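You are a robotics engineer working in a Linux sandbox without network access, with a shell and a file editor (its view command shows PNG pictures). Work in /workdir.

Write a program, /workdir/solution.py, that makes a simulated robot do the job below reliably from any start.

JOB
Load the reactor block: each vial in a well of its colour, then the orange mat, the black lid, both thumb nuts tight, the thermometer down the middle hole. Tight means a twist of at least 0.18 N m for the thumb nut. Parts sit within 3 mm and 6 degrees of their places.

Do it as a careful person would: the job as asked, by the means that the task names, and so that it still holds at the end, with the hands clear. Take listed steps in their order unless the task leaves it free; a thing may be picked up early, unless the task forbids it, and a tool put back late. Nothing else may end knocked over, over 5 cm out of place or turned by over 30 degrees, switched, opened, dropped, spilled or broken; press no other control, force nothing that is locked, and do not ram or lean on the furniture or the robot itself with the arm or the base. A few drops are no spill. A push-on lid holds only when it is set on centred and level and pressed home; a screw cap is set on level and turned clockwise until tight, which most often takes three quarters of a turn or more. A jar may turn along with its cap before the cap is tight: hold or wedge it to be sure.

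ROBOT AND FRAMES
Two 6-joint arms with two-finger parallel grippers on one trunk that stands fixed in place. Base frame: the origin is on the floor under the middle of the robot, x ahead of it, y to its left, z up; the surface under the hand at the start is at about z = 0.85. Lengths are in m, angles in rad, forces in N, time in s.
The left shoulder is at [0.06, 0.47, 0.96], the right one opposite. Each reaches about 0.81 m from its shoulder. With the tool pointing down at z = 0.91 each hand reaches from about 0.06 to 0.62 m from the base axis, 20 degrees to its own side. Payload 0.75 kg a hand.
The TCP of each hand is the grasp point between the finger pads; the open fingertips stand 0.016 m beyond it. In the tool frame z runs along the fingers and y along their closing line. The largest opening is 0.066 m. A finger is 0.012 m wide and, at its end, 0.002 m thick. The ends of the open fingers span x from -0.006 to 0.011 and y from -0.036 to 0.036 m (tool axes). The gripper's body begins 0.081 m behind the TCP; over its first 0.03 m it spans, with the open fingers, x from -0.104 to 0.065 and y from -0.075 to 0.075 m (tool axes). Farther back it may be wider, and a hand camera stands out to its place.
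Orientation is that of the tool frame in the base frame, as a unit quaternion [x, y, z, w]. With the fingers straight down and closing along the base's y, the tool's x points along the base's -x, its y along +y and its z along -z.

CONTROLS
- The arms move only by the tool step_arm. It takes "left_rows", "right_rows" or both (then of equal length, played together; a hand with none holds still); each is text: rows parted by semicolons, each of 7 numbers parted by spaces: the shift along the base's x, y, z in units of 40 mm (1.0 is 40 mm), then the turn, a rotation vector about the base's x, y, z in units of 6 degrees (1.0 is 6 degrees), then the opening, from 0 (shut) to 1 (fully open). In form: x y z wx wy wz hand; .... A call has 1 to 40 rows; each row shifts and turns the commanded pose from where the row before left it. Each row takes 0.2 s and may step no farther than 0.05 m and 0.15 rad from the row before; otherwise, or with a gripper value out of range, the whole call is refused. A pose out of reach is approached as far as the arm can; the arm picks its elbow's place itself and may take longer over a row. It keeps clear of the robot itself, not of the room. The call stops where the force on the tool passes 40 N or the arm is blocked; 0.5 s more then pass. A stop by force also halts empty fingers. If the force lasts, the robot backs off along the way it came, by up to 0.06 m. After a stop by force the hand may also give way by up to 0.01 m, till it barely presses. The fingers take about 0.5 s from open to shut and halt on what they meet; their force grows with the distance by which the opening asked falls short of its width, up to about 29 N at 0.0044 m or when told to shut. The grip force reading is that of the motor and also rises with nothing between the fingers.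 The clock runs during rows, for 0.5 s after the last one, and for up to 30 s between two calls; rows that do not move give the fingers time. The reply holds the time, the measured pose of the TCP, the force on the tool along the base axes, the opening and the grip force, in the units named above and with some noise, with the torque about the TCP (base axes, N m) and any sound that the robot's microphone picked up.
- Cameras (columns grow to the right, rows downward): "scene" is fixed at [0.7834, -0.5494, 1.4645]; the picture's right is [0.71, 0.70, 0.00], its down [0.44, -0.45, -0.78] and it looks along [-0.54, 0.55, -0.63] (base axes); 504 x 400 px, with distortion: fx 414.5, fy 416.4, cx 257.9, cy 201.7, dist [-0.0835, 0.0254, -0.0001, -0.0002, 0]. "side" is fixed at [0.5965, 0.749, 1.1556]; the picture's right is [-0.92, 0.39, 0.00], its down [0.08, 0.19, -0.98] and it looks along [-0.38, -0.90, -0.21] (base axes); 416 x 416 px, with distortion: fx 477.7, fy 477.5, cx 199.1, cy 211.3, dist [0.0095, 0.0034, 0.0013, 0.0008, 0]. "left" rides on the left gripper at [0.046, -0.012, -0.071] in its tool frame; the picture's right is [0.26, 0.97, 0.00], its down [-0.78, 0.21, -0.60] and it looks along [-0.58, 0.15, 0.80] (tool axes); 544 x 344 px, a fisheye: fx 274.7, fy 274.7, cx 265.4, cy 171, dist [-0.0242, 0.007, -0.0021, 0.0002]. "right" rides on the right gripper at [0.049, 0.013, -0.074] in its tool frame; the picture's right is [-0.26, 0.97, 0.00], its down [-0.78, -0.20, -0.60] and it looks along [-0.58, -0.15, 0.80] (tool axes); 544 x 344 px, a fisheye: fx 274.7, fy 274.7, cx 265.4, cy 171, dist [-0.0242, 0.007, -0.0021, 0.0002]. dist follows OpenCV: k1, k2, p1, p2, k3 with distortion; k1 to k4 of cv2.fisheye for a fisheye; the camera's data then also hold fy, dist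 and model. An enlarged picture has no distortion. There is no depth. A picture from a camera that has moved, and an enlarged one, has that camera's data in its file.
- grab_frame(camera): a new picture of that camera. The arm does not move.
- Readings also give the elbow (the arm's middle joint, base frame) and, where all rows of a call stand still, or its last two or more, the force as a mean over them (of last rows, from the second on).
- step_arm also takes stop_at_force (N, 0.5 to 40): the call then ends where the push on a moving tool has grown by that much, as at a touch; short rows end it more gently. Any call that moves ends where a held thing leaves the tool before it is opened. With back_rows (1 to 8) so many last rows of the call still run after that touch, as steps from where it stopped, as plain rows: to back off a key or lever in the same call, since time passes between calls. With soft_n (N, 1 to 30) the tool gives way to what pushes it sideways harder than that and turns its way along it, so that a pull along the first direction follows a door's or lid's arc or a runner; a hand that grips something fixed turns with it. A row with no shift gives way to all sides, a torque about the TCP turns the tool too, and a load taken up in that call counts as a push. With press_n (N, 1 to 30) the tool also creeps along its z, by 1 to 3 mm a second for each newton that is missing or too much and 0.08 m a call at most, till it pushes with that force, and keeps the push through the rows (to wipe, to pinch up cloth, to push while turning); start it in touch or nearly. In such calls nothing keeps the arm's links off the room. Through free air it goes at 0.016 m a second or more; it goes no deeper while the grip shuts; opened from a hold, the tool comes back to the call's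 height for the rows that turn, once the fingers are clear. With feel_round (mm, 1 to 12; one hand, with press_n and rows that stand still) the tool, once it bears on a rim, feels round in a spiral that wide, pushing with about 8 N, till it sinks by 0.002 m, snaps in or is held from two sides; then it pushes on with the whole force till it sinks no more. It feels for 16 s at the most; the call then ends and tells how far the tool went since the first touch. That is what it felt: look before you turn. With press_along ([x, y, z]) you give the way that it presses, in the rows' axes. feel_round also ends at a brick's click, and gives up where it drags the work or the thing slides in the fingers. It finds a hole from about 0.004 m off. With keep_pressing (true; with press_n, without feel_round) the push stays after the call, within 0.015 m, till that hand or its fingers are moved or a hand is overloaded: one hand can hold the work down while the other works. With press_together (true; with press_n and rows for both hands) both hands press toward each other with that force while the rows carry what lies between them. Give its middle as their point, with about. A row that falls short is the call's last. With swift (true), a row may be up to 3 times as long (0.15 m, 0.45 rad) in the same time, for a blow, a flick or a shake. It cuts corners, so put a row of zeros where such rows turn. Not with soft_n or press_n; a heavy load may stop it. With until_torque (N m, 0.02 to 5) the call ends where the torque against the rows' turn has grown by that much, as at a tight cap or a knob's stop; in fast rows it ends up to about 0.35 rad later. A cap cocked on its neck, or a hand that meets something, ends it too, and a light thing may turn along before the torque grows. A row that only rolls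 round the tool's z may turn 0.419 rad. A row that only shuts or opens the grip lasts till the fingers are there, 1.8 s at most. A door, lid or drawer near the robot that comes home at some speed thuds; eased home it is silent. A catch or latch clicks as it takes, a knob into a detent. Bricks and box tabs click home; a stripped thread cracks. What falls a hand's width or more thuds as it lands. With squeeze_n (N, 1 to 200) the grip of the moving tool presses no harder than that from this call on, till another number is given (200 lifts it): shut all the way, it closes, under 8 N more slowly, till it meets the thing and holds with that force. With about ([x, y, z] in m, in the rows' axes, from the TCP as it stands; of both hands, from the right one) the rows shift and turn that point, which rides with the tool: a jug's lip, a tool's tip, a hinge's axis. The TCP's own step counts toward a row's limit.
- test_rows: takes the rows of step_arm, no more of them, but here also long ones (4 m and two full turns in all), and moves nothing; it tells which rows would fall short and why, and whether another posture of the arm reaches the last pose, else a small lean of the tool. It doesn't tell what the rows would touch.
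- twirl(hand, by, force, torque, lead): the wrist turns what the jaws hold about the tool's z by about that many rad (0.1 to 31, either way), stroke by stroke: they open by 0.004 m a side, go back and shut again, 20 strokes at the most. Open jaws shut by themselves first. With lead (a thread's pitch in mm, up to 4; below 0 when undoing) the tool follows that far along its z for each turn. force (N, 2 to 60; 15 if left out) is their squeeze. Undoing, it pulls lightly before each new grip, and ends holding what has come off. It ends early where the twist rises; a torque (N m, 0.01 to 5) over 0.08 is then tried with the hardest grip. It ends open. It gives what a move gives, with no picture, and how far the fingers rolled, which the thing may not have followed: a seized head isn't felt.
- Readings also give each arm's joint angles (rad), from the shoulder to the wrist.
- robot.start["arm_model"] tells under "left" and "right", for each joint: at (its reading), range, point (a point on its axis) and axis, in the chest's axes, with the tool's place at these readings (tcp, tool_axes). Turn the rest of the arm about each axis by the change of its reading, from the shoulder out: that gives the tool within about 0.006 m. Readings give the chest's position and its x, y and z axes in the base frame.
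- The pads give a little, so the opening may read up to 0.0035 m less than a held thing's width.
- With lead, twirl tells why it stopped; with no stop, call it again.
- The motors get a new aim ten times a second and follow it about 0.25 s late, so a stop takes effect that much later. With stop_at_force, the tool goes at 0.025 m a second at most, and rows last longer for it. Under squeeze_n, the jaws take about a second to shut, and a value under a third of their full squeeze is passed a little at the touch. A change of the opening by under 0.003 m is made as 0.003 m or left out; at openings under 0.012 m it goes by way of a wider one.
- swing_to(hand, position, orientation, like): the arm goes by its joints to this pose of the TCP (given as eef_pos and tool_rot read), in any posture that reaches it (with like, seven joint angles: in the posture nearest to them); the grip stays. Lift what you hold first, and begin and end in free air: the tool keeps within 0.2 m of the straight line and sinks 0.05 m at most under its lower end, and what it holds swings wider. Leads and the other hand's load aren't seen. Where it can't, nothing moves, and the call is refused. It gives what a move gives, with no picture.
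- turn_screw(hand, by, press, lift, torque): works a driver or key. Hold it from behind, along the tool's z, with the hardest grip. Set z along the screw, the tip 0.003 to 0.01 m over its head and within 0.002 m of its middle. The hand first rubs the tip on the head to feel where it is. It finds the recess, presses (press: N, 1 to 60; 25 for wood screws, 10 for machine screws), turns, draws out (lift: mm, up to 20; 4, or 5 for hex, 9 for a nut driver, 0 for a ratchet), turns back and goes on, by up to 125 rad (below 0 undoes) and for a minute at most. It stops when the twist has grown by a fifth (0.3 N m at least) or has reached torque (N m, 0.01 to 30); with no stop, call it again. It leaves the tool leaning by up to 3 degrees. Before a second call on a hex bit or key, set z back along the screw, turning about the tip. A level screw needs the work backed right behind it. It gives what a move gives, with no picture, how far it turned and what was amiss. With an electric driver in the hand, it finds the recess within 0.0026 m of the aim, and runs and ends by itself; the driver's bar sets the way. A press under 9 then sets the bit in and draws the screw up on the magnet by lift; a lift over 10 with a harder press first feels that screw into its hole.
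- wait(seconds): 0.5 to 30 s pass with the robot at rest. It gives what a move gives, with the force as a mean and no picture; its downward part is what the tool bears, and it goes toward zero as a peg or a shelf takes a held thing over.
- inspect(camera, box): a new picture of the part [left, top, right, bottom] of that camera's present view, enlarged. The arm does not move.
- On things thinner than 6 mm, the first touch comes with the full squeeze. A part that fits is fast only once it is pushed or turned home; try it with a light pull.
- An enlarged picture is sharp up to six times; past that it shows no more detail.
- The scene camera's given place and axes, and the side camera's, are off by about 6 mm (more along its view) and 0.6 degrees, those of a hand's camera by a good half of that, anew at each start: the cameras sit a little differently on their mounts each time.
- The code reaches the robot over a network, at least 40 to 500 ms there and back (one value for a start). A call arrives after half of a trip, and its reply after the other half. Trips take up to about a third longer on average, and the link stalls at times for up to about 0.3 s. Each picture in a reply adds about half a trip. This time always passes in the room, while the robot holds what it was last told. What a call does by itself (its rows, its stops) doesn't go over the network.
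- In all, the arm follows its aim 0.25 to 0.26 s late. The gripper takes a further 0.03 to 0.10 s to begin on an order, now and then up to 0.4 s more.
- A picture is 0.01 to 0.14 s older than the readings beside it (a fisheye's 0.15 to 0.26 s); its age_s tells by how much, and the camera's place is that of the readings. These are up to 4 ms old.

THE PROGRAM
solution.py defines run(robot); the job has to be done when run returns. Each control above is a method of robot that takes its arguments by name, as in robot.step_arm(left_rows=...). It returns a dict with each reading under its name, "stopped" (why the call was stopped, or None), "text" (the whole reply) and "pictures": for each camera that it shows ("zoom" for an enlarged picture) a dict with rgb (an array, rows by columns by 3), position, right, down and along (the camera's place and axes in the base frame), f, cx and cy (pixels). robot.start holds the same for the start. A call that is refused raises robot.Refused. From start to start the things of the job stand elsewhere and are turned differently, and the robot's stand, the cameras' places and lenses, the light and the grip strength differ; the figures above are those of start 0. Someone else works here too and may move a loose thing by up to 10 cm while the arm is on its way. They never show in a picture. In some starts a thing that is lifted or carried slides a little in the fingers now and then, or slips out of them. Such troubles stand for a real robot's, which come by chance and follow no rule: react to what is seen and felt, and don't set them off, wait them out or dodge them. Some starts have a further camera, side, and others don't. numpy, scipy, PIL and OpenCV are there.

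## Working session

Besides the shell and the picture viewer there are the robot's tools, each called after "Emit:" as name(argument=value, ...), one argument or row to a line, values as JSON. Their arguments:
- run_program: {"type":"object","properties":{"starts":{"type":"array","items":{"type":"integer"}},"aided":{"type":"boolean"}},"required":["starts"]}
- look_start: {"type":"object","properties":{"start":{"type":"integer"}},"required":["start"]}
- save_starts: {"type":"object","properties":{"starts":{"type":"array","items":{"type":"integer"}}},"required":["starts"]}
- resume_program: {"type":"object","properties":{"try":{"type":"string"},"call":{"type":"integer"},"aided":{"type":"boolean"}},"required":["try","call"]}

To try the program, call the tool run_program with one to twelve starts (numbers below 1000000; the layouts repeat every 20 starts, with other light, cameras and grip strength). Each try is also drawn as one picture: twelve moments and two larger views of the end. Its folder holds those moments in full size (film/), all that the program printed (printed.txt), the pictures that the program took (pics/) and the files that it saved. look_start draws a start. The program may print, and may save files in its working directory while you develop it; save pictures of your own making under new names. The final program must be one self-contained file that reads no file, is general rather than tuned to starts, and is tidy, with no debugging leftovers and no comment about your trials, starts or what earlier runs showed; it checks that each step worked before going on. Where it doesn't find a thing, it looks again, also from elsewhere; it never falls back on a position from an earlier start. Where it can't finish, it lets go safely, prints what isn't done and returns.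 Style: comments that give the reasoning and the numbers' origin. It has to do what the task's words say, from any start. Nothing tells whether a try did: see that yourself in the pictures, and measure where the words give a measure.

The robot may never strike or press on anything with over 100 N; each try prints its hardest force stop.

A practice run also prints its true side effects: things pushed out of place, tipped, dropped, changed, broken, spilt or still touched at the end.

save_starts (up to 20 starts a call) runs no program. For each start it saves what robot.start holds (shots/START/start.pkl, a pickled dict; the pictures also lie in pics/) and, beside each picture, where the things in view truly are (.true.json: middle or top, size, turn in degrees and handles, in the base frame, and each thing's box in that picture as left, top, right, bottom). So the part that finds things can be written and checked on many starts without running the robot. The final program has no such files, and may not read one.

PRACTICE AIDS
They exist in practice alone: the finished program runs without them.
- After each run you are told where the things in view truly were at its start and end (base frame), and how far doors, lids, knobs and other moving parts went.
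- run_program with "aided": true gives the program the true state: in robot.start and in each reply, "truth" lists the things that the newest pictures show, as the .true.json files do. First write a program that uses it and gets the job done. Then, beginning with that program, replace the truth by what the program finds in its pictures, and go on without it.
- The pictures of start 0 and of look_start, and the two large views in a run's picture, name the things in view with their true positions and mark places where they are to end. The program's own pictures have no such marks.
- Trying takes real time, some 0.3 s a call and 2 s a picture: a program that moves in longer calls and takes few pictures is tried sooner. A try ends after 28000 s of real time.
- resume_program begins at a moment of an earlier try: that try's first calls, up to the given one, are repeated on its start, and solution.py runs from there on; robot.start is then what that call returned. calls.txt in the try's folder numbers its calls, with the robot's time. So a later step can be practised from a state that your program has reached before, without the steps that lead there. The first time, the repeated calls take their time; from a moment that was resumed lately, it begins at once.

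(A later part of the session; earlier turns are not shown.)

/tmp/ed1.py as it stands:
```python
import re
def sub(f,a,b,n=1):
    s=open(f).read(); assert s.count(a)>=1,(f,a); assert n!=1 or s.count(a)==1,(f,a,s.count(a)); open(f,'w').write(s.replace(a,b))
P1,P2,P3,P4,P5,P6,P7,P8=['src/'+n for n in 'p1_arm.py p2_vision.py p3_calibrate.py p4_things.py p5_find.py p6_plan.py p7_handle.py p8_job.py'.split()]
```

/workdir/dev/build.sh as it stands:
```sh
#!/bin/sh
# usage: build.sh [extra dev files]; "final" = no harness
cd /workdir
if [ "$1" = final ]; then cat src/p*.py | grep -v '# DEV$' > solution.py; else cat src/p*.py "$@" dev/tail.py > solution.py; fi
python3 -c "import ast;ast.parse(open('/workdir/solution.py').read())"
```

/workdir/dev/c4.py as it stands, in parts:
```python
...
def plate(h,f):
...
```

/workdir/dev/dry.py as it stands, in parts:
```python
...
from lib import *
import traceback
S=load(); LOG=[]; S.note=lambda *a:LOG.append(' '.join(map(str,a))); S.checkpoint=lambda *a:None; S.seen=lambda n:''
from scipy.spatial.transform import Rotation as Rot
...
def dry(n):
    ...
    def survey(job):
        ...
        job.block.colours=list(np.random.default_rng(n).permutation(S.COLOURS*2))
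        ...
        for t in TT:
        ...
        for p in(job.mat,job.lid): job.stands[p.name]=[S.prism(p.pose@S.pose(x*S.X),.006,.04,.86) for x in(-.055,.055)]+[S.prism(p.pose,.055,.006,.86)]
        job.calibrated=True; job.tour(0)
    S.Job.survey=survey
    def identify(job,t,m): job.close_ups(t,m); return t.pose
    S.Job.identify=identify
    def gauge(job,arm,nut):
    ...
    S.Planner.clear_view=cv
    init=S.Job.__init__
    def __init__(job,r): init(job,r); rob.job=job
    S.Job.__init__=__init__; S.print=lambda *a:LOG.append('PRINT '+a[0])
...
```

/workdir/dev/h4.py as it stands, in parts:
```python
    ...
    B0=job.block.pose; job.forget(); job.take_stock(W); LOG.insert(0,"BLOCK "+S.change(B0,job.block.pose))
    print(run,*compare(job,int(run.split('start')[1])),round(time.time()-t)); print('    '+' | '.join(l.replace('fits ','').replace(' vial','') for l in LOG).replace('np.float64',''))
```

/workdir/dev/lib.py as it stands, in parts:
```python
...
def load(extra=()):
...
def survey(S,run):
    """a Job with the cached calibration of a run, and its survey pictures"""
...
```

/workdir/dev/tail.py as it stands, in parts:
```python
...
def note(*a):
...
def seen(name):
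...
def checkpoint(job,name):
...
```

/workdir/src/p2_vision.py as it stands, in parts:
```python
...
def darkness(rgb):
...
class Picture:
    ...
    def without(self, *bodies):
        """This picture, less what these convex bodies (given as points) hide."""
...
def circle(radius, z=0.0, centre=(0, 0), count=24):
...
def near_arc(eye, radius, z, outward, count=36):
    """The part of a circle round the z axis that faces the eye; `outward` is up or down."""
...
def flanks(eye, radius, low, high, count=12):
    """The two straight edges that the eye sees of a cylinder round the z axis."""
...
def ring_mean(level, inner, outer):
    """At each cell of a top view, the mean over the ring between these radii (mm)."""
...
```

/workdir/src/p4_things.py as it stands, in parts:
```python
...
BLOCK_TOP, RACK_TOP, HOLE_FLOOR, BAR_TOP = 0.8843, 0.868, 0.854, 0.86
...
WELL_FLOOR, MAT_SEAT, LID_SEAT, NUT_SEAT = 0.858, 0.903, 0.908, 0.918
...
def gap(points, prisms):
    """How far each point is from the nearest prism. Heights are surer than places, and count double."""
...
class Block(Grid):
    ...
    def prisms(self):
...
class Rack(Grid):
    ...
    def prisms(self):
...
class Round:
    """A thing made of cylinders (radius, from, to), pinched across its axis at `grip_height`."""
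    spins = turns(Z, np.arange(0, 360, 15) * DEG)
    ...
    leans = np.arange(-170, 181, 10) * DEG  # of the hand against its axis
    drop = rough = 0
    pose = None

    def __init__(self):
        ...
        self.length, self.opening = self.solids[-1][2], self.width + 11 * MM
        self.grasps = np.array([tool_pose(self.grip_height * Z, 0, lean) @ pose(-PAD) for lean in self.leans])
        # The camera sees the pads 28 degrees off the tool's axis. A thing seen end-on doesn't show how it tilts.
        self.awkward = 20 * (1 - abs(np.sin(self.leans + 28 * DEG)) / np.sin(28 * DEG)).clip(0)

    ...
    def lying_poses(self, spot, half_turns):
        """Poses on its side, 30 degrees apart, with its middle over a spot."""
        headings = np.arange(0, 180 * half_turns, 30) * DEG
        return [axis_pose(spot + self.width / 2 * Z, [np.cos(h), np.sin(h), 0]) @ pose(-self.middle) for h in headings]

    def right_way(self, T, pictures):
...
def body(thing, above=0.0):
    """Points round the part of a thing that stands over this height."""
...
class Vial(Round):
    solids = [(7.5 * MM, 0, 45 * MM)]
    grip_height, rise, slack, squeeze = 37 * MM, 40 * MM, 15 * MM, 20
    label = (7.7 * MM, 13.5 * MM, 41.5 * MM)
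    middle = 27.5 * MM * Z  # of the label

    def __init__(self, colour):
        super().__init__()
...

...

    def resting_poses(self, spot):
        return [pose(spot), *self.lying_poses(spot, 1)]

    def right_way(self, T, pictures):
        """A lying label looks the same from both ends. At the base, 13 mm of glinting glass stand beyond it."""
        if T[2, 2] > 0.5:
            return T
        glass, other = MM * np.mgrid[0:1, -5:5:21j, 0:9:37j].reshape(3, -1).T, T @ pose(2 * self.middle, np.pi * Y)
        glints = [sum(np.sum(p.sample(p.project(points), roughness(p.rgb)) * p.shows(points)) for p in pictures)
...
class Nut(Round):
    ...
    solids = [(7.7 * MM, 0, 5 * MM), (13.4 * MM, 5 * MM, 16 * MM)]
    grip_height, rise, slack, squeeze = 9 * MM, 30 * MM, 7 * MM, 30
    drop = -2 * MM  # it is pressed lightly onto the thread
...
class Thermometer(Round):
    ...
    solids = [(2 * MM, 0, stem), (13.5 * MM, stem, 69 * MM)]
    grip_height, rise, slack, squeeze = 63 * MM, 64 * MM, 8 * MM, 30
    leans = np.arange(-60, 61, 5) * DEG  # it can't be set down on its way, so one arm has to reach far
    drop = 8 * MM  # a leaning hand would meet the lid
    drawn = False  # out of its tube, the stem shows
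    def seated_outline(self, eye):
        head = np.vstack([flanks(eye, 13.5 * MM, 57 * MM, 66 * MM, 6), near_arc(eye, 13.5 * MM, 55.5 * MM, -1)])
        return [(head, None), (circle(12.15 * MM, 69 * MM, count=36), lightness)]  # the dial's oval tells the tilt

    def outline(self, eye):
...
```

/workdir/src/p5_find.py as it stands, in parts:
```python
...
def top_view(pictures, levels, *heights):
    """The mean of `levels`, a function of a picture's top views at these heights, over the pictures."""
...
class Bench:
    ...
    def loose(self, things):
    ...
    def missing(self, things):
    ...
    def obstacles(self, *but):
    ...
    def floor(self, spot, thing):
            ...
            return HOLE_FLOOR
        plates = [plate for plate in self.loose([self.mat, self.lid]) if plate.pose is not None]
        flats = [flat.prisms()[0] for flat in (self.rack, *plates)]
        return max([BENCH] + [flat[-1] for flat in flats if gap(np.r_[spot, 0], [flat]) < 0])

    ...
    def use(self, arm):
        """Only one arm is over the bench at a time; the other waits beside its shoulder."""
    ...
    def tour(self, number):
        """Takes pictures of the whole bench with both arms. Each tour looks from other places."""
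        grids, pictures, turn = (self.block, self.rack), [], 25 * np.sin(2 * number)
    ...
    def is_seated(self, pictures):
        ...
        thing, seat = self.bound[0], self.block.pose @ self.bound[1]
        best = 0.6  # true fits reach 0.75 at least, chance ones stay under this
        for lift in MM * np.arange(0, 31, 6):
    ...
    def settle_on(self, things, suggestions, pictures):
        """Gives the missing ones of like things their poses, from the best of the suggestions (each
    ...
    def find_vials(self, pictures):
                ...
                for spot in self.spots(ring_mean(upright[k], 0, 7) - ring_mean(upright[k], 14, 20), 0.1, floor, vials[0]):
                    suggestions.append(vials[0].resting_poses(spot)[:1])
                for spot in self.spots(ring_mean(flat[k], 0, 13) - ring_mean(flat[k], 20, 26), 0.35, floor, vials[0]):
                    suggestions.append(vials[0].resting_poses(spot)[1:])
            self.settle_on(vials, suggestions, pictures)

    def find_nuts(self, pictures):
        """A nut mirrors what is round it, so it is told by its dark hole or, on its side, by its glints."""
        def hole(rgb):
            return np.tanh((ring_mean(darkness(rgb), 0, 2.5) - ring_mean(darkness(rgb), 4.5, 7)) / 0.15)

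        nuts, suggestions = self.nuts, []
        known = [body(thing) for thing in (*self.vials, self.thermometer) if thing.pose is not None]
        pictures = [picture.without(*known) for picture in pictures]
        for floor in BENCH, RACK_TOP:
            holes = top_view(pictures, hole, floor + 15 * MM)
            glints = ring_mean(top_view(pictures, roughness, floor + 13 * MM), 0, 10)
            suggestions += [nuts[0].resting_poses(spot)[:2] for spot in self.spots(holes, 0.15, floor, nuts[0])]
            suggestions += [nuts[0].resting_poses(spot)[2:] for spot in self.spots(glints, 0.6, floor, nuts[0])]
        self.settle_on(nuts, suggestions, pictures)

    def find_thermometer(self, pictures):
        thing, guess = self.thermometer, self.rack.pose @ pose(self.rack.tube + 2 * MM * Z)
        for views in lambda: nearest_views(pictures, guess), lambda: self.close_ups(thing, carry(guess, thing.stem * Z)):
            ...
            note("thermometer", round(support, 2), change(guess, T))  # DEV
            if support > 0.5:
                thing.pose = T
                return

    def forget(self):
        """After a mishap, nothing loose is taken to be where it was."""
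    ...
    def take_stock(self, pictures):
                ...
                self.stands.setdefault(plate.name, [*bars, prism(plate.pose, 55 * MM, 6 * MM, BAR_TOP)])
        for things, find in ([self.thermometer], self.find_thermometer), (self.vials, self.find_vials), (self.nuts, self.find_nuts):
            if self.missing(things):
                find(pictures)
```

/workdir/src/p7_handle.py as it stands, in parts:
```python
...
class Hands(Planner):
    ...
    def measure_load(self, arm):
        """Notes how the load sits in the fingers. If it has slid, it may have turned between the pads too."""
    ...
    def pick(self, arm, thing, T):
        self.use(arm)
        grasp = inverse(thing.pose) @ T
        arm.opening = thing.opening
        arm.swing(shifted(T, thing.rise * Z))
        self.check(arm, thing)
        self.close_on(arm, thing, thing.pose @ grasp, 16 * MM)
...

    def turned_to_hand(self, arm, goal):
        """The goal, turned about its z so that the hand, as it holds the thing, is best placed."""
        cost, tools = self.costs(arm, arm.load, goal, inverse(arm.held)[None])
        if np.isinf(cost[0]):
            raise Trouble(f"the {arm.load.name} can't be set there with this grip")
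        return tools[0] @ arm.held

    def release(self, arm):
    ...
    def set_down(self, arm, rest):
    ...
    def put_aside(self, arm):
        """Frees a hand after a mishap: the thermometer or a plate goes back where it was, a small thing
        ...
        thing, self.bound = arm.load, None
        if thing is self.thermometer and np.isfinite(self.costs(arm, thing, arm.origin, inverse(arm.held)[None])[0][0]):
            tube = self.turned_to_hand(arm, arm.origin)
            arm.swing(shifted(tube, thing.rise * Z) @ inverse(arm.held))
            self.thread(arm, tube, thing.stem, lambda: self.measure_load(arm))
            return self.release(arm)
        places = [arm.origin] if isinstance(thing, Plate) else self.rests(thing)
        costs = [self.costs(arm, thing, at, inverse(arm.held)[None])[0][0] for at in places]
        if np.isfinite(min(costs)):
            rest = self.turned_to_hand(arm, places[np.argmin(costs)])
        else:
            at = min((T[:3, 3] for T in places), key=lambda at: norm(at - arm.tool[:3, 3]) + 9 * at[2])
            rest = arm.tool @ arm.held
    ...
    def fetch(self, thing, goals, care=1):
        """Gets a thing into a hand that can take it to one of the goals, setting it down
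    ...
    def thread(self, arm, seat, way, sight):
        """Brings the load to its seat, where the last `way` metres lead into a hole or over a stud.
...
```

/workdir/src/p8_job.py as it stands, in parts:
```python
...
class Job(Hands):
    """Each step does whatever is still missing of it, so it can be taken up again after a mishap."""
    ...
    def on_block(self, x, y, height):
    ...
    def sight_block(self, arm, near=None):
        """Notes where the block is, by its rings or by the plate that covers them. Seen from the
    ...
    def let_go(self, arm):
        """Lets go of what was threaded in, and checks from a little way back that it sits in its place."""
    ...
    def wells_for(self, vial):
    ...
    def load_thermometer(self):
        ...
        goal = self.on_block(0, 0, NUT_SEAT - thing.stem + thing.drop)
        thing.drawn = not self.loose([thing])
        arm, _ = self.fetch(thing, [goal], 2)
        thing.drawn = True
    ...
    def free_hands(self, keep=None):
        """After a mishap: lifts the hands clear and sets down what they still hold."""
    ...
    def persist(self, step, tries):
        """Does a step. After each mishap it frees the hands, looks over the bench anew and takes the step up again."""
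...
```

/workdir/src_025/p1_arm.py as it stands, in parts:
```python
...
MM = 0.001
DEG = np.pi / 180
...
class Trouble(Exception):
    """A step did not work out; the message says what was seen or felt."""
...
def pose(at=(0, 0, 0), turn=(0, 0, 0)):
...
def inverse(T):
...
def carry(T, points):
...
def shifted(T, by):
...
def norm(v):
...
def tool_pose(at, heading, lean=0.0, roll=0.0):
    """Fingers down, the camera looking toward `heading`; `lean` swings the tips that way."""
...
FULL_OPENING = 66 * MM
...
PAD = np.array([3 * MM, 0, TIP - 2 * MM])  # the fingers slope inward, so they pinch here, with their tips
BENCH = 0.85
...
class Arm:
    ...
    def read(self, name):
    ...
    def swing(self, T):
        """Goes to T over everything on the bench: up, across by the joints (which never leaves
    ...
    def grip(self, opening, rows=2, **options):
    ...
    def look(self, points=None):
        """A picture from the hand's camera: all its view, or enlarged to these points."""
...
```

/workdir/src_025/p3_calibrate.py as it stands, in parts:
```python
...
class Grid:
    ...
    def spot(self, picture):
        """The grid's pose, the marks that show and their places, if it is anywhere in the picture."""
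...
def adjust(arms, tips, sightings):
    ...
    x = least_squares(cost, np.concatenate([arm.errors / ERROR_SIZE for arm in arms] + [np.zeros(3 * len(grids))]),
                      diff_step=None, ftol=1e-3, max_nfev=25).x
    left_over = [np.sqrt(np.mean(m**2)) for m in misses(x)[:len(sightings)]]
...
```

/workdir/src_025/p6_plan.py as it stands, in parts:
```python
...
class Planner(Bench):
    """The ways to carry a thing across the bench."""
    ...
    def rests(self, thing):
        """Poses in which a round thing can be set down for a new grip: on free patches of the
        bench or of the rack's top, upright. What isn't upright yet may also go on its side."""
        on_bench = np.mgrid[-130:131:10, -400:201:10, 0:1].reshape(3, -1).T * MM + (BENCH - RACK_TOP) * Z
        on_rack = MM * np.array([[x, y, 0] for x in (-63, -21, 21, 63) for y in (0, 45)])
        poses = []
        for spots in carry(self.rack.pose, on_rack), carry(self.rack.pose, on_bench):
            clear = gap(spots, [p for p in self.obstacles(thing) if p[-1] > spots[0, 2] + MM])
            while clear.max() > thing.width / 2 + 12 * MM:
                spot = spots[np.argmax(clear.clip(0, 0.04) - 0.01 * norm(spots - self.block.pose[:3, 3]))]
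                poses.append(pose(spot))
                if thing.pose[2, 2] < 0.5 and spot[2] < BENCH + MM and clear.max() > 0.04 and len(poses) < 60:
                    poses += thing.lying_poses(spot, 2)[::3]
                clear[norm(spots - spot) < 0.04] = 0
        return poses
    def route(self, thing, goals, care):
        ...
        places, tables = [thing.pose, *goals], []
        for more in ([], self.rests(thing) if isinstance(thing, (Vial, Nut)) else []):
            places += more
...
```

```bash
cd /workdir; cp -r src src_027pre; cat > /tmp/e1.py <<'E'
exec(open('/tmp/ed1.py').read())
sub(P3,"""                      diff_step=None, ftol""","""                      ftol""")
sub(P5,"best = 0.6  # true fits reach 0.75 at least, chance ones stay under this","best = 0.6  # a true fit lays three quarters of an outline on edges, a chance one less than this")
sub(P5,'''        """Takes pictures of the whole bench with both arms. Each tour looks from other places."""''',
'''        """Takes pictures of the whole bench with both arms. Each tour looks from other places. Till the
        block and the rack are found, the views aim at the right and the left half of the bench."""''')
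# resting poses
sub(P4,"    drop = rough = 0\n","    half_turns = 2  # over which it looks different as it lies\n    drop = rough = slope = 0\n")
sub(P4,"""[np.cos(h), np.sin(h), 0]) @ pose(-self.middle) for h in headings]
""","""[np.cos(h), np.sin(h), self.slope]) @ pose(-self.middle) for h in headings]

    def resting_poses(self, spot):
        \"\"\"Upright, upside down, and then on its side.\"\"\"
        return [pose(spot), pose(spot + self.length * Z, np.pi * X), *self.lying_poses(spot, self.half_turns)]
""")
sub(P4,"""    def resting_poses(self, spot):
        return [pose(spot), *self.lying_poses(spot, 1)]

""","")
sub(P4,"""
    def resting_poses(self, spot):
        return [pose(spot), pose(spot + self.length * Z, np.pi * X), *self.lying_poses(spot, 2)]
""","")
sub(P4,"    middle = 27.5 * MM * Z  # of the label\n","    middle = 27.5 * MM * Z  # of the label\n    half_turns = 1\n")
sub(P4,"""        if T[2, 2] > 0.5:
            return T
        glass""","""        if abs(T[2, 2]) > 0.5:
            return T
        glass""")
sub(P4,"""    leans = np.arange(-60, 61, 5) * DEG  # it can't be set down on its way, so one arm has to reach far
""","""    leans = np.arange(-175, 181, 5) * DEG  # it can't be stood down on its way, so one arm has to reach far
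    middle = 62 * MM * Z  # of the head
    slope = 0.2  # dropped, it lies on its head's rim and its tip
""")
sub(P4,"""        head = np.vstack([flanks(eye, 13.5 * MM, 57 * MM, 66 * MM, 6), near_arc(eye, 13.5 * MM, 55.5 * MM, -1)])
        return [(head, None), (circle(12.15 * MM, 69 * MM, count=36), lightness)]  # the dial's oval tells the tilt
""","""        rim, low = 13.5 * MM, 55.5 * MM
        head = [flanks(eye, rim, 57 * MM, 66 * MM, 6), near_arc(eye, rim, low, -1) if eye[2] > low else circle(rim, low, count=36)]
        if eye[2] < self.length:
            return [(np.vstack([*head, near_arc(eye, rim, self.length, 1)]), None)]
        return [(np.vstack(head), None), (circle(12.15 * MM, self.length, count=36), lightness)]  # the dial's oval tells the tilt
""")
# finding
sub(P5,"suggestions.append(vials[0].resting_poses(spot)[:1])","suggestions.append(vials[0].resting_poses(spot)[:2])")
sub(P5,"suggestions.append(vials[0].resting_poses(spot)[1:])","suggestions.append(vials[0].resting_poses(spot)[2:])")
sub(P5,"""        plates = [plate for plate in self.loose([self.mat, self.lid]) if plate.pose is not None]
        flats = [flat.prisms()[0] for flat in (self.rack, *plates)]
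""","""        flats = [flat.prisms()[0] for flat in (self.rack, self.mat, self.lid) if flat.pose is not None]
""")
sub(P5,'''    def find_nuts(self, pictures):
        """A nut mirrors what is round it, so it is told by its dark hole or, on its side, by its glints."""
        def hole(rgb):
            return np.tanh((ring_mean(darkness(rgb), 0, 2.5) - ring_mean(darkness(rgb), 4.5, 7)) / 0.15)

        nuts, suggestions = self.nuts, []
        known = [body(thing) for thing in (*self.vials, self.thermometer) if thing.pose is not None]
        pictures = [picture.without(*known) for picture in pictures]
        for floor in BENCH, RACK_TOP:
            holes = top_view(pictures, hole, floor + 15 * MM)
            glints = ring_mean(top_view(pictures, roughness, floor + 13 * MM), 0, 10)
            suggestions += [nuts[0].resting_poses(spot)[:2] for spot in self.spots(holes, 0.15, floor, nuts[0])]
            suggestions += [nuts[0].resting_poses(spot)[2:] for spot in self.spots(glints, 0.6, floor, nuts[0])]
        self.settle_on(nuts, suggestions, pictures)

    def find_thermometer(self, pictures):
''','''    def find_steel(self, things, pictures):
        """Steel mirrors what is round it. So a nut or the thermometer's head is told by its dark middle
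        or, on its side, by its glints."""
        def dark_middle(rgb):
            return np.tanh((ring_mean(darkness(rgb), 0, 2.5) - ring_mean(darkness(rgb), 4.5, 7)) / 0.15)

        kind, suggestions = things[0], []
        known = [body(thing) for thing in (*self.vials, self.thermometer) if thing.pose is not None]
        pictures = [picture.without(*known) for picture in pictures]
        for floor in [BENCH, RACK_TOP] + [NUT_SEAT] * (self.lid in self.placed):
            middles = top_view(pictures, dark_middle, floor + 15 * MM)
            glints = ring_mean(top_view(pictures, roughness, floor + 13 * MM), 0, 10)
            suggestions += [kind.resting_poses(spot)[:2] for spot in self.spots(middles, 0.15, floor, kind)]
            suggestions += [kind.resting_poses(spot)[2:] for spot in self.spots(glints, 0.6, floor, kind)]
        self.settle_on(things, suggestions, pictures)

    def find_thermometer(self, pictures):
        """Looks in its tube, first from afar and then closely, and last all over the bench."""
''')
sub(P5,"""            if support > 0.5:
                thing.pose = T
                return

    def forget""","""            thing.drawn = support < 0.5
            if not thing.drawn:
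                thing.pose = T
                return
        self.find_steel([thing], pictures)

    def forget""")
sub(P5,"""        for things, find in ([self.thermometer], self.find_thermometer), (self.vials, self.find_vials), (self.nuts, self.find_nuts):
            if self.missing(things):
                find(pictures)
""","""        if self.missing(self.vials):
            self.find_vials(pictures)
        if self.missing([self.thermometer]):
            self.find_thermometer(pictures)
        if self.missing(self.nuts):
            self.find_steel(self.nuts, pictures)
""")
# planning
sub(P6,'''        bench or of the rack's top, upright. What isn't upright yet may also go on its side."""''',
'''        bench or of the rack's top, upright. What isn't upright yet may also go on its side; the thermometer has to."""''')
sub(P6,"        poses = []\n","        poses, stands, space = [], thing is not self.thermometer, max(40 * MM, thing.middle[2])\n")
sub(P6,"clear.clip(0, 0.04) - 0.01","clear.clip(0, space) - 0.01")
sub(P6,"""                poses.append(pose(spot))
                if thing.pose[2, 2] < 0.5 and spot[2] < BENCH + MM and clear.max() > 0.04 and len(poses) < 60:""",
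"""                poses += [pose(spot)] * stands
                if (thing.pose[2, 2] < 0.5 or not stands) and spot[2] < BENCH + MM and clear.max() > space and len(poses) < 60:""")
sub(P6,"clear[norm(spots - spot) < 0.04] = 0","clear[norm(spots - spot) < space] = 0")
sub(P6,"if isinstance(thing, (Vial, Nut)) else []):","if isinstance(thing, (Vial, Nut)) or thing.pose[2, 2] < 0.5 else []):")
# handling
sub(P7,'''    def turned_to_hand(self, arm, goal):
        """The goal, turned about its z so that the hand, as it holds the thing, is best placed."""
        cost, tools = self.costs(arm, arm.load, goal, inverse(arm.held)[None])
        if np.isinf(cost[0]):
            raise Trouble(f"the {arm.load.name} can't be set there with this grip")
        return tools[0] @ arm.held
''','''    def as_held(self, arm, goal):
        """What it costs to set the load at a goal with the present grip, and the goal, turned
        about its z so that the hand is best placed."""
        cost, tools = self.costs(arm, arm.load, goal, inverse(arm.held)[None])
        return cost[0], tools[0] @ arm.held

    def turned_to_hand(self, arm, goal):
        cost, goal = self.as_held(arm, goal)
        if np.isinf(cost):
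            raise Trouble(f"the {arm.load.name} can't be set there with this grip")
        return goal
''')
sub(P7,'''        if thing is self.thermometer and np.isfinite(self.costs(arm, thing, arm.origin, inverse(arm.held)[None])[0][0]):
            tube = self.turned_to_hand(arm, arm.origin)
            arm.swing(shifted(tube, thing.rise * Z) @ inverse(arm.held))
            self.thread(arm, tube, thing.stem, lambda: self.measure_load(arm))
            return self.release(arm)
        places = [arm.origin] if isinstance(thing, Plate) else self.rests(thing)
        costs = [self.costs(arm, thing, at, inverse(arm.held)[None])[0][0] for at in places]
        if np.isfinite(min(costs)):
            rest = self.turned_to_hand(arm, places[np.argmin(costs)])
        else:
''','''        cost, tube = self.as_held(arm, arm.origin)
        if thing is self.thermometer and tube[2, 2] > 0.5 and np.isfinite(cost):
            arm.swing(shifted(tube, thing.rise * Z) @ inverse(arm.held))
            self.thread(arm, tube, thing.stem, lambda: self.measure_load(arm))
            thing.drawn = False
            return self.release(arm)
        places = [arm.origin] if isinstance(thing, Plate) else self.rests(thing)
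        cost, rest = min((self.as_held(arm, at) for at in places), key=lambda choice: choice[0])
        if np.isinf(cost):
''')
sub(P7,"""                self.use(arm)
                return arm, 0
""","""                self.use(arm)
                if np.isfinite(self.as_held(arm, goals[0])[0]):
                    return arm, 0
                self.put_aside(arm)
""")
sub(P8,"        thing.drawn = not self.loose([thing])\n","")
E
python3 /tmp/e1.py && cat > dev/x1.py <<'E'


# dev experiment: upside-down vial, dropped thermometer
def run(robot):
    job = Job(robot); job.survey(); rng = np.random.default_rng(int(abs(robot.start["left_eef_pos"][0]) * 1e5)); th = job.thermometer
    def attempt(name, f, tries=1):
        note("=====", name)
        try:
            job.persist(f, tries); note("OK", name); print("OK", name)
        except job.mishaps as e:
            note("FAILED", name, e); print("FAILED", name, e)
            job.free_hands()
    def bench_spots(thing, room):
        spots = carry(job.rack.pose, np.mgrid[-110:111:10, -380:201:10, 0:1].reshape(3, -1).T * MM + (BENCH - RACK_TOP) * Z)
        clear = gap(spots, [p for p in job.obstacles(thing) if p[-1] > BENCH + MM])
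        return spots[clear > min(room, clear.max() - 2 * MM)]
    vial = job.vials[int(rng.integers(10))]
    def flip():
        for kind in (0, 1):
            spots = bench_spots(vial, 0.04); spots = spots[rng.permutation(len(spots))[:4]]
            goals = [T for s in spots for T in (vial.lying_poses(s, 2)[::3] if kind == 0 else vial.resting_poses(s)[1:2])]
            arm, k = job.fetch(vial, goals); job.set_down(arm, goals[k])
    def hold():
        goal = job.on_block(0, 0, NUT_SEAT - th.stem + th.drop)
        arm, _ = job.fetch(th, [goal], 2); th.drawn = True
        seat = job.turned_to_hand(arm, goal); arm.swing(shifted(seat, 0.08 * Z) @ inverse(arm.held)); job.measure_load(arm)
        note("HOLD", carry(th.pose, 0.0345 * Z).round(3), seen("thermometer"))
    def drop():
        for arm in job.arms:
            if arm.load is th:
                spots = bench_spots(th, 0.05)
                for s in spots[rng.permutation(len(spots))]:
                    cost, T = job.as_held(arm, pose(s + 0.07 * Z))
                    if cost < 8: break
                arm.swing(T @ inverse(arm.held)); arm.load = None; arm.grip(FULL_OPENING); robot.wait(seconds=3)
                arm.look(); note("DROPPED at", s.round(3), seen("thermometer"))
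    def found():
        job.survey()
        for t in (th, vial):
            note("FOUND", t.name, None if t.pose is None else (carry(t.pose, t.length / 2 * Z).round(3), round(np.degrees(np.arccos(np.clip(t.pose[2, 2], -1, 1))))), seen(t.name))
        checkpoint(job, "found%d" % job.tours)
    def one_vial():
        v = min(job.loose(job.vials), key=lambda v: 9 if v.pose is None else v.pose[2, 2])
        goals, way = job.wells_for(v), BLOCK_TOP - WELL_FLOOR
        arm, index = job.fetch(v, goals, 3); goal = job.turned_to_hand(arm, goals[index])
        arm.swing(shifted(goal, (way + 22 * MM) * Z) @ inverse(arm.held))
        job.thread(arm, goal, way, lambda: job.sight_block(arm, goal[:3, 3])); job.let_go(arm)
    attempt("flip", flip, 0); attempt("hold0", hold, 0); drop(); found()
    attempt("vial", one_vial, 0); attempt("hold1", hold, 0)
    if any(arm.load for arm in job.arms):
        drop(); found(); attempt("hold2", hold, 0)
E
dev/build.sh dev/x1.py && echo built; cat /tmp/dry.out | tail -10 | cut -c1-200; cat /tmp/h4.out | grep -v '^   ' | head -40
```

```text
built
0 t 1537 grips 20 max lean 45 strokes 11 {'stroke right 22 ', 'stroke right 23 '}   shown ['0.85', '0.63', '1.0', '1.0', '1.0'] right  14.9 4.4 6.5 lean [45, 45]
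1 t 1653 grips 22 max lean 30 strokes 12 {'stroke right 22 ', 'stroke left 22 0'}   shown ['0.9', '0.59', '1.0', '1.0', '1.0'] left  9.4 1.4 3.9 lean [30, 30]
2 t 1535 grips 20 max lean 40 strokes 12 {'stroke right 22 '}   shown ['0.77', '0.59', '1.0', '1.0', '1.0'] left  13.9 2.6 7.3 lean [40, 40]
3 t 1650 grips 23 max lean 45 strokes 12 {'stroke right 22 '}   shown ['0.73', '0.58', '1.0', '1.0', '1.0'] right  14.9 4.4 6.5 lean [45, 45]
4 t 1659 grips 23 max lean 50 strokes 12 {'stroke right 22 '}   shown ['0.76', '0.59', '1.0', '1.0', '1.0'] right  18.4 6.4 8.0 lean [50, 50]
5 t 1640 grips 23 max lean 50 strokes 11 {'stroke right 23 ', 'stroke right 22 '}   shown ['0.74', '0.59', '1.0', '1.0', '1.0'] right  18.5 6.5 8.0 lean [50, 50]
6 t 1473 grips 19 max lean 25 strokes 11 {'stroke right 23 ', 'stroke left 22 0'}   shown ['0.83', '0.59', '1.0', '1.0', '1.0'] left  7.3 0.6 2.6 lean [20, 20]
7 t 1678 grips 23 max lean 50 strokes 16 {'stroke right 12 ', 'stroke right 22 '}   shown ['0.88', '0.67', '1.0', '1.0', '1.0'] left  19.5 4.0 11.5 lean [50, 50]
8 t 1584 grips 21 max lean 45 strokes 12 {'stroke right 22 '}   shown ['0.78', '0.59', '1.0', '1.0', '1.0'] right  14.9 4.4 6.5 lean [45, 45]
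9 t 1708 grips 24 max lean 60 strokes 11 {'stroke right 23 ', 'stroke right 22 '}   shown ['0.78', '0.59', '1.0', '1.0', '1.0'] right  18.5 6.5 8.0 lean [50, 50]
010_start25 [] 3.5 27
010_start26 [] 2.8 22
010_start20 [] 3.0 33
010_start24 [] 3.2 26
010_start37 [] 3.4 26
010_start38 [] 2.8 24
010_start33 [] 3.7 31
010_start34 [] 3.2 31
010_start39 [] 3.8 28
011_start57 ['BAD thumb nut [ 0.  1. -4.] tilt 0/180'] 3.5 24
018_start40 [] 2.6 28
018_start46 [] 3.9 28
024_start400 [] 4.2 24
024_start403 [] 3.2 18
018_start58 [] 3.9 26
018_start63 [] 3.1 21
024_start404 [] 4.4 24
024_start406 [] 3.0 28
024_start407 ['BAD green vial [ 144. -109.    5.] tilt 4/0'] 3.0 28
024_start408 [] 3.1 25
024_start410 [] 3.4 25
024_start411 [] 5.8 22
024_start414 [] 3.0 26
024_start415 [] 3.5 26
024_start417 ['BAD thumb nut [-89.  69.  24.] tilt 89/180'] 3.6 25
024_start418 ['MISSING green vial', 'BAD purple vial [ -63. -131.    2.] tilt 0/0', 'MISSING green vial'] 3.5 23
```

```bash
cd /workdir; wc -l /tmp/dry.out; cut -c1-60 /tmp/dry.out | tr '\n' '|'; ls /tmp/offline.done; grep -c . /tmp/dry.out; grep -n "EXC\|hand'\|clutter\|joint" /tmp/dry.out | cut -c1-400
```

```text
10 /tmp/dry.out
0 t 1537 grips 20 max lean 45 strokes 11 {'stroke right 22 '|1 t 1653 grips 22 max lean 30 strokes 12 {'stroke right 22 '|2 t 1535 grips 20 max lean 40 strokes 12 {'stroke right 22 '|3 t 1650 grips 23 max lean 45 strokes 12 {'stroke right 22 '|4 t 1659 grips 23 max lean 50 strokes 12 {'stroke right 22 '|5 t 1640 grips 23 max lean 50 strokes 11 {'stroke right 23 '|6 t 1473 grips 19 max lean 25 strokes 11 {'stroke right 23 '|7 t 1678 grips 23 max lean 50 strokes 16 {'stroke right 12 '|8 t 1584 grips 21 max lean 45 strokes 12 {'stroke right 22 '|9 t 1708 grips 24 max lean 60 strokes 11 {'stroke right 23 '|10ls: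 cannot access '/tmp/offline.done': No such file or directory
```

```bash
cd /workdir; python3 - <<'E'
exec(open('/tmp/ed1.py').read())
sub('dev/dry.py',"        job.calibrated=True; job.tour(0)\n","""        job.calibrated=True; job.tour(0)
        if os.environ.get('ODD'):
            rng=np.random.default_rng(n); v=[v for v in job.vials if v.pose[2,3]<.852][0]; v.pose=v.resting_poses(v.pose[:3,3])[1]
""")
sub('dev/dry.py',"    init=S.Job.__init__\n","""    if not hasattr(S,'lt0'): S.lt0=S.Job.load_thermometer
    def lt(job):
        if os.environ.get('ODD'):
            th=job.thermometer; rng=np.random.default_rng(n); P=th.resting_poses(S.carry(job.rack.pose,[rng.uniform(-.05,.08),-.075,-.018])); k=1 if n%3==0 else rng.integers(2,14); th.pose=P[k]; th.drawn=True; S.note('route odd',k,'cost lean [0,0]')
        S.lt0(job)
    S.Job.load_thermometer=lt
    init=S.Job.__init__
""")
sub('dev/dry.py',"import traceback\n","import traceback,os\n")
E
ODD=1 OMP_NUM_THREADS=1 timeout 280 python3 dev/dry.py 3 | cut -c1-250 | grep -v shown.thumb | awk 'NR==1 || NR>10'
```

```text
3 t 833 grips 14 max lean 10 strokes 0 set() EXC recovery: TROUBLE no hand can take the red vial there  shown [] vial  5.5 0.0 1.5 lean [0, 0]
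route yellow vial right to goal cost 5.5 0.0 1.5 lean [0, 0]
route purple vial left to [ 0.26 -0.02  0.85] cost 9.6 0.0 0.1 lean [0, 0]
route purple vial right to goal cost 5.5 0.0 1.5 lean [0, 0]
route yellow vial left to [ 0.26 -0.02  0.85] cost 9.6 0.0 0.1 lean [0, 0]
route yellow vial right to goal cost 5.5 0.0 1.5 lean [0, 0]
TROUBLE no hand can take the red vial there
PRINT Looking again: no hand can take the red vial there.
```

```bash
cd /workdir; cat > dev/x2.py <<'E'
from dry import *
r0=S.Planner.route
def route(job,thing,goals,care):
    try: return r0(job,thing,goals,care)
    except S.Trouble:
        print(thing.name,thing.pose.round(3))
        for a in job.arms:
            c,_=job.costs(a,thing,thing.pose,thing.grasps); print(a.side,[(int(np.degrees(l)),round(x,1)) for l,x in zip(thing.leans,c) if np.isfinite(x)])
        R=job.rests(thing); print(len(R),sum(T[2,2]<.5 for T in R))
        for T in [T for T in R if T[2,2]<.5][:4]:
          for a in job.arms:
            c,_=job.costs(a,thing,T,thing.grasps); print(T[:3,3].round(2),T[:3,2].round(1),a.side,[(int(np.degrees(l)),round(x,1)) for l,x in zip(thing.leans,c) if np.isfinite(x)])
        raise SystemExit
S.Planner.route=route
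nv=S.Job.next_vial
S.Job.next_vial=lambda job:min(job.loose(job.vials),key=lambda v:v.pose[2,2])
dry(int(sys.argv[1]))
E
cd dev; ODD=1 OMP_NUM_THREADS=1 timeout 280 python3 x2.py 3 | sed 's/np.float64//g' | cut -c1-400
```

```text
red vial [[ 1.    0.    0.    0.48]
 [ 0.   -1.   -0.    0.15]
 [ 0.    0.   -1.    0.9 ]
 [ 0.    0.    0.    1.  ]]
right []
left [(-170, (25.0)), (-160, (12.6)), (-150, (13.7)), (-140, (10.1)), (-130, (11.4)), (140, (9.8)), (150, (9.4)), (160, (25.9)), (170, (20.9)), (180, (13.5))]
86 44
[ 0.35 -0.32  0.86] [1. 0. 0.] right [(-130, (3.9)), (-119, (2.6)), (-110, (0.9)), (-100, (0.2)), (-90, (0.4)), (-80, (1.1)), (-70, (2.2)), (-59, (3.4)), (-50, (4.7)), (-40, (18.4)), (50, (3.1)), (59, (1.7)), (70, (0.8)), (80, (0.2)), (90, (0.0)), (100, (0.2)), (110, (0.9)), (119, (2.6)), (130, (3.9))]
[ 0.35 -0.32  0.86] [1. 0. 0.] left []
[ 0.37 -0.34  0.86] [0. 1. 0.] right [(-130, (2.9)), (-119, (1.7)), (-110, (0.8)), (-100, (0.2)), (-90, (0.0)), (-80, (0.5)), (-70, (12.4)), (-59, (23.5)), (70, (25.5)), (80, (0.4)), (90, (0.0)), (100, (0.2)), (110, (0.8)), (119, (1.7)), (130, (3.0)), (140, (4.6))]
[ 0.37 -0.34  0.86] [0. 1. 0.] left []
[ 0.4  -0.32  0.86] [-1.  0.  0.] right [(-130, (3.1)), (-119, (1.9)), (-110, (0.8)), (-100, (0.2)), (-90, (0.0)), (-80, (0.2)), (-70, (1.0)), (-59, (2.5)), (-50, (3.7)), (50, (3.6)), (59, (2.5)), (70, (0.9)), (80, (0.2)), (90, (0.3)), (100, (1.0)), (110, (2.1)), (119, (3.3)), (130, (4.8)), (140, (18.4))]
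[ 0.4  -0.32  0.86] [-1.  0.  0.] left []
[ 0.37 -0.29  0.86] [-0. -1.  0.] right [(-119, (27.2)), (-110, (8.9)), (-100, (0.2)), (-90, (0.0)), (-80, (0.2)), (-70, (0.8)), (-59, (1.7)), (-50, (3.0)), (-40, (4.6)), (50, (2.9)), (59, (1.7)), (70, (0.8)), (80, (0.2)), (90, (0.0)), (100, (10.6)), (110, (22.6)), (119, (14.1))]
[ 0.37 -0.29  0.86] [-0. -1.  0.] left []
```

```bash
cd /workdir; python3 - <<'E'
exec(open('/tmp/ed1.py').read())
sub(P6,"        poses, stands, space = [], thing is not self.thermometer, max(40 * MM, thing.middle[2])\n",
"        poses, stands, space = [], thing is not self.thermometer, max(40 * MM, thing.middle[2])\n        halfway = (thing.pose + self.block.pose)[:3, 3] / 2\n")
sub(P6,"norm(spots - self.block.pose[:3, 3]))]","norm(spots - halfway))]")
E
sed -n '/def rests/,/return poses/p' src/p6_plan.py; cat /tmp/dry.out | tail -n +11 | cut -c1-200; pkill -f dry.py; pkill -f h4; sleep 1; pkill -f h4;  (seq 0 7 | ODD=1 OMP_NUM_THREADS=1 timeout 500 xargs -P2 -n1 sh -c 'python3 dev/dry.py $0 | grep -v "shown [tob]\|PRINT" | awk "NR==1 || /odd|thermometer|TROUBLE/" | cut -c1-330')
```

```text
    def rests(self, thing):
        """Poses in which a round thing can be set down for a new grip: on free patches of the
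        bench or of the rack's top, upright. What isn't upright yet may also go on its side; the thermometer has to."""
        on_bench = np.mgrid[-130:131:10, -400:201:10, 0:1].reshape(3, -1).T * MM + (BENCH - RACK_TOP) * Z
        on_rack = MM * np.array([[x, y, 0] for x in (-63, -21, 21, 63) for y in (0, 45)])
        poses, stands, space = [], thing is not self.thermometer, max(40 * MM, thing.middle[2])
        halfway = (thing.pose + self.block.pose)[:3, 3] / 2
        for spots in carry(self.rack.pose, on_rack), carry(self.rack.pose, on_bench):
            clear = gap(spots, [p for p in self.obstacles(thing) if p[-1] > spots[0, 2] + MM])
            while clear.max() > thing.width / 2 + 12 * MM:
                spot = spots[np.argmax(clear.clip(0, space) - 0.01 * norm(spots - halfway))]
                poses += [pose(spot)] * stands
                if (thing.pose[2, 2] < 0.5 or not stands) and spot[2] < BENCH + MM and clear.max() > space and len(poses) < 60:
                    poses += thing.lying_poses(spot, 2)[::3]
                clear[norm(spots - spot) < space] = 0
        return poses
10 t 1429 grips 19 max lean 40 strokes 11 {'stroke right 23 ', 'stroke right 22 '}   shown ['0.78', '0.61', '1.0', '1.0', '1.0'] right  13.7 4.6 5.1 lean [40, 40]
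11 t 1517 grips 20 max lean 35 strokes 11 {'stroke right 23 ', 'stroke right 22 '}   shown ['0.79', '0.63', '1.0', '1.0', '1.0'] right  10.9 3.0 3.9 lean [35, 35]
12 t 1584 grips 21 max lean 50 strokes 11 {'stroke right 23 ', 'stroke right 22 '}   shown ['0.9', '0.55', '1.0', '1.0', '1.0'] right  18.4 6.4 8.0 lean [50, 50]
13 t 1561 grips 20 max lean 50 strokes 11 {'stroke right 23 ', 'stroke left 22 0'}   shown ['0.87', '0.59', '1.0', '1.0', '1.0'] left  9.1 1.4 3.7 lean [30, 30]
14 t 1558 grips 21 max lean 40 strokes 12 {'stroke right 22 '}   shown ['0.59', '0.59', '1.0', '1.0', '1.0'] right  13.7 4.6 5.1 lean [40, 40]
15 t 1718 grips 22 max lean 45 strokes 10 {'stroke right 23 '}   shown ['0.85', '0.57', '1.0', '1.0', '1.0'] left  15.7 3.2 8.5 lean [45, 45]
16 t 1597 grips 21 max lean 50 strokes 12 {'stroke right 22 '}   shown ['0.92', '0.63', '1.0', '1.0', '1.0'] right  18.5 6.5 8.0 lean [50, 50]
17 t 1470 grips 20 max lean 50 strokes 10 {'stroke right 23 ', 'stroke left 23 0'}  {('clutter', 'route thumb nut left to [0.3'): (2, array([0.49, 0.1 , 0.88]), 'close_on', 'take_aim', 'line')} shown 
18 t 1661 grips 22 max lean 50 strokes 24 {'stroke right 7 2', 'stroke right 22 '}   shown ['0.84', '0.62', '1.0', '1.0', '1.0'] left  19.3 4.0 11.3 lean [50, 50]
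19 t 1595 grips 22 max lean 50 strokes 11 {'stroke right 23 ', 'stroke right 22 '}   shown ['0.8', '0.67', '1.0', '1.0', '1.0'] left  14.5 2.6 7.9 lean [40, 40]
0 t 1565 grips 22 max lean 60 strokes 11 {'stroke right 22 ', 'stroke right 23 '} EXC recovery: TROUBLE no hand can take the thermometer there  shown ['0.85', '0.63', '1.0', '1.0'] 1  lean [0,0]
route odd 1 cost lean [0,0]
TROUBLE no hand can take the thermometer there
1 t 1779 grips 26 max lean 50 strokes 12 {'stroke right 22 ', 'stroke left 22 0'}   shown ['0.9', '0.59', '1.0', '1.0', '1.0'] right  11.0 3.1 3.9 lean [44, 35]
route odd 11 cost lean [0,0]
route thermometer left to [0.35 0.02 0.85] cost 15.5 0.5 0.1 lean [6, 6]
route thermometer right to goal cost 11.0 3.1 3.9 lean [44, 35]
2 t 1619 grips 23 max lean 50 strokes 12 {'stroke right 22 '}   shown ['0.77', '0.59', '1.0', '1.0', '1.0'] left  16.2 5.0 7.2 lean [34, 45]
route odd 3 cost lean [0,0]
route thermometer left to goal cost 16.2 5.0 7.2 lean [34, 45]
3 t 1769 grips 26 max lean 55 strokes 12 {'stroke right 22 '}  {('hand', 'route thermometer right to ['): (-1, array([ 0.26, -0.36,  0.87]), 'set_down', 'lower', 'sink')} shown ['0.73', '0.58', '1.0', '1.0', '1.0'] right  11.8 2.7 5.1 lean [39, 40]
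route odd 1 cost lean [0,0]
route thermometer right to [ 0.27 -0.41  0.85] cost 47.9 26.9 5.2 lean [55, 46]
route thermometer right to goal cost 11.8 2.7 5.1 lean [39, 40]
4 t 1817 grips 27 max lean 60 strokes 12 {'stroke right 22 '}   shown ['0.76', '0.59', '1.0', '1.0', '1.0'] right  11.6 2.5 5.1 lean [39, 40]
route odd 12 cost lean [0,0]
route thermometer left to [ 0.32 -0.06  0.85] cost 20.9 3.1 2.2 lean [36, 36]
route thermometer right to goal cost 11.6 2.5 5.1 lean [39, 40]
5 t 1694 grips 25 max lean 60 strokes 11 {'stroke right 23 ', 'stroke right 22 '}   shown ['0.74', '0.59', '1.0', '1.0', '1.0'] right  11.2 3.3 3.9 lean [44, 35]
route odd 2 cost lean [0,0]
route thermometer right to [ 0.32 -0.21  0.85] cost 18.3 2.6 0.4 lean [16, 16]
route thermometer right to goal cost 11.2 3.3 3.9 lean [44, 35]
6 t 658 grips 11 max lean 20 strokes 0 set() EXC recovery: TROUBLE no hand can take the red vial there  shown [] vial  4.2 0.2 0.0 lean [0, 0]
TROUBLE no hand can take the red vial there
7 t 1785 grips 26 max lean 50 strokes 16 {'stroke right 22 ', 'stroke right 12 '}   shown ['0.88', '0.67', '1.0', '1.0', '1.0'] right  11.0 3.1 3.9 lean [44, 35]
route odd 10 cost lean [0,0]
route thermometer left to [ 0.41 -0.03  0.85] cost 26.4 9.1 2.3 lean [15, 4]
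route thermometer right to goal cost 11.0 3.1 3.9 lean [44, 35]
```

```bash
cd /workdir; python3 - <<'E'
exec(open('/tmp/ed1.py').read())
sub(P4,'''    """A thing made of cylinders (radius, from, to), pinched across its axis at `grip_height`."""''',
'''    """A thing made of cylinders (radius, from, to), pinched across its axis at `grip_height`,
    or at `under_grip` by a hand that comes from its underside."""''')
sub(P4,"""        self.grasps = np.array([tool_pose(self.grip_height * Z, 0, lean) @ pose(-PAD) for lean in self.leans])
""","""        heights = np.where(abs(self.leans) < 105 * DEG, self.grip_height, self.under_grip)
        self.grasps = np.array([tool_pose(height * Z, 0, lean) @ pose(-PAD) for height, lean in zip(heights, self.leans)])
""")
sub(P4,"    grip_height, rise, slack, squeeze = 37 * MM, 40 * MM, 15 * MM, 20","    grip_height, under_grip, rise, slack, squeeze = 37 * MM, 10 * MM, 40 * MM, 15 * MM, 20")
sub(P4,"    grip_height, rise, slack, squeeze = 9 * MM, 30 * MM, 7 * MM, 30","    grip_height, under_grip, rise, slack, squeeze = 9 * MM, 9 * MM, 30 * MM, 7 * MM, 30")
sub(P4,"    grip_height, rise, slack, squeeze = 63 * MM, 64 * MM, 8 * MM, 30","    grip_height, under_grip, rise, slack, squeeze = 63 * MM, 60 * MM, 64 * MM, 8 * MM, 30")
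E
(for n in 0 6 3 9; do echo $n; done | ODD=1 OMP_NUM_THREADS=1 timeout 500 xargs -P2 -n1 sh -c 'python3 dev/dry.py $0 | grep -v "shown [tob]\|PRINT" | awk "NR==1 || /odd|thermometer|TROUBLE/" | cut -c1-330')
```

```text
6 t 1450 grips 20 max lean 50 strokes 11 {'stroke left 22 0', 'stroke right 23 '} EXC recovery: TROUBLE no hand can take the thermometer there  shown ['0.83', '0.59', '1.0', '1.0'] 1  lean [0,0]
route odd 1 cost lean [0,0]
TROUBLE no hand can take the thermometer there
0 t 1563 grips 22 max lean 60 strokes 11 {'stroke right 23 ', 'stroke right 22 '} EXC recovery: TROUBLE no hand can take the thermometer there  shown ['0.85', '0.63', '1.0', '1.0'] 1  lean [0,0]
route odd 1 cost lean [0,0]
TROUBLE no hand can take the thermometer there
3 t 1737 grips 26 max lean 56 strokes 12 {'stroke right 22 '}   shown ['0.73', '0.58', '1.0', '1.0', '1.0'] right  11.8 2.7 5.1 lean [39, 40]
route odd 1 cost lean [0,0]
route thermometer right to [ 0.27 -0.41  0.85] cost 41.5 15.8 9.8 lean [45, 56]
route thermometer right to goal cost 11.8 2.7 5.1 lean [39, 40]
9 t 1681 grips 25 max lean 60 strokes 11 {'stroke right 23 ', 'stroke right 22 '} EXC recovery: TROUBLE no hand can take the thermometer there  shown ['0.78', '0.59', '1.0', '1.0'] 1  lean [0,0]
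route odd 1 cost lean [0,0]
TROUBLE no hand can take the thermometer there
```

```bash
cd /workdir; dev/build.sh dev/x1.py && grep -c . solution.py
```

```text
1751
```

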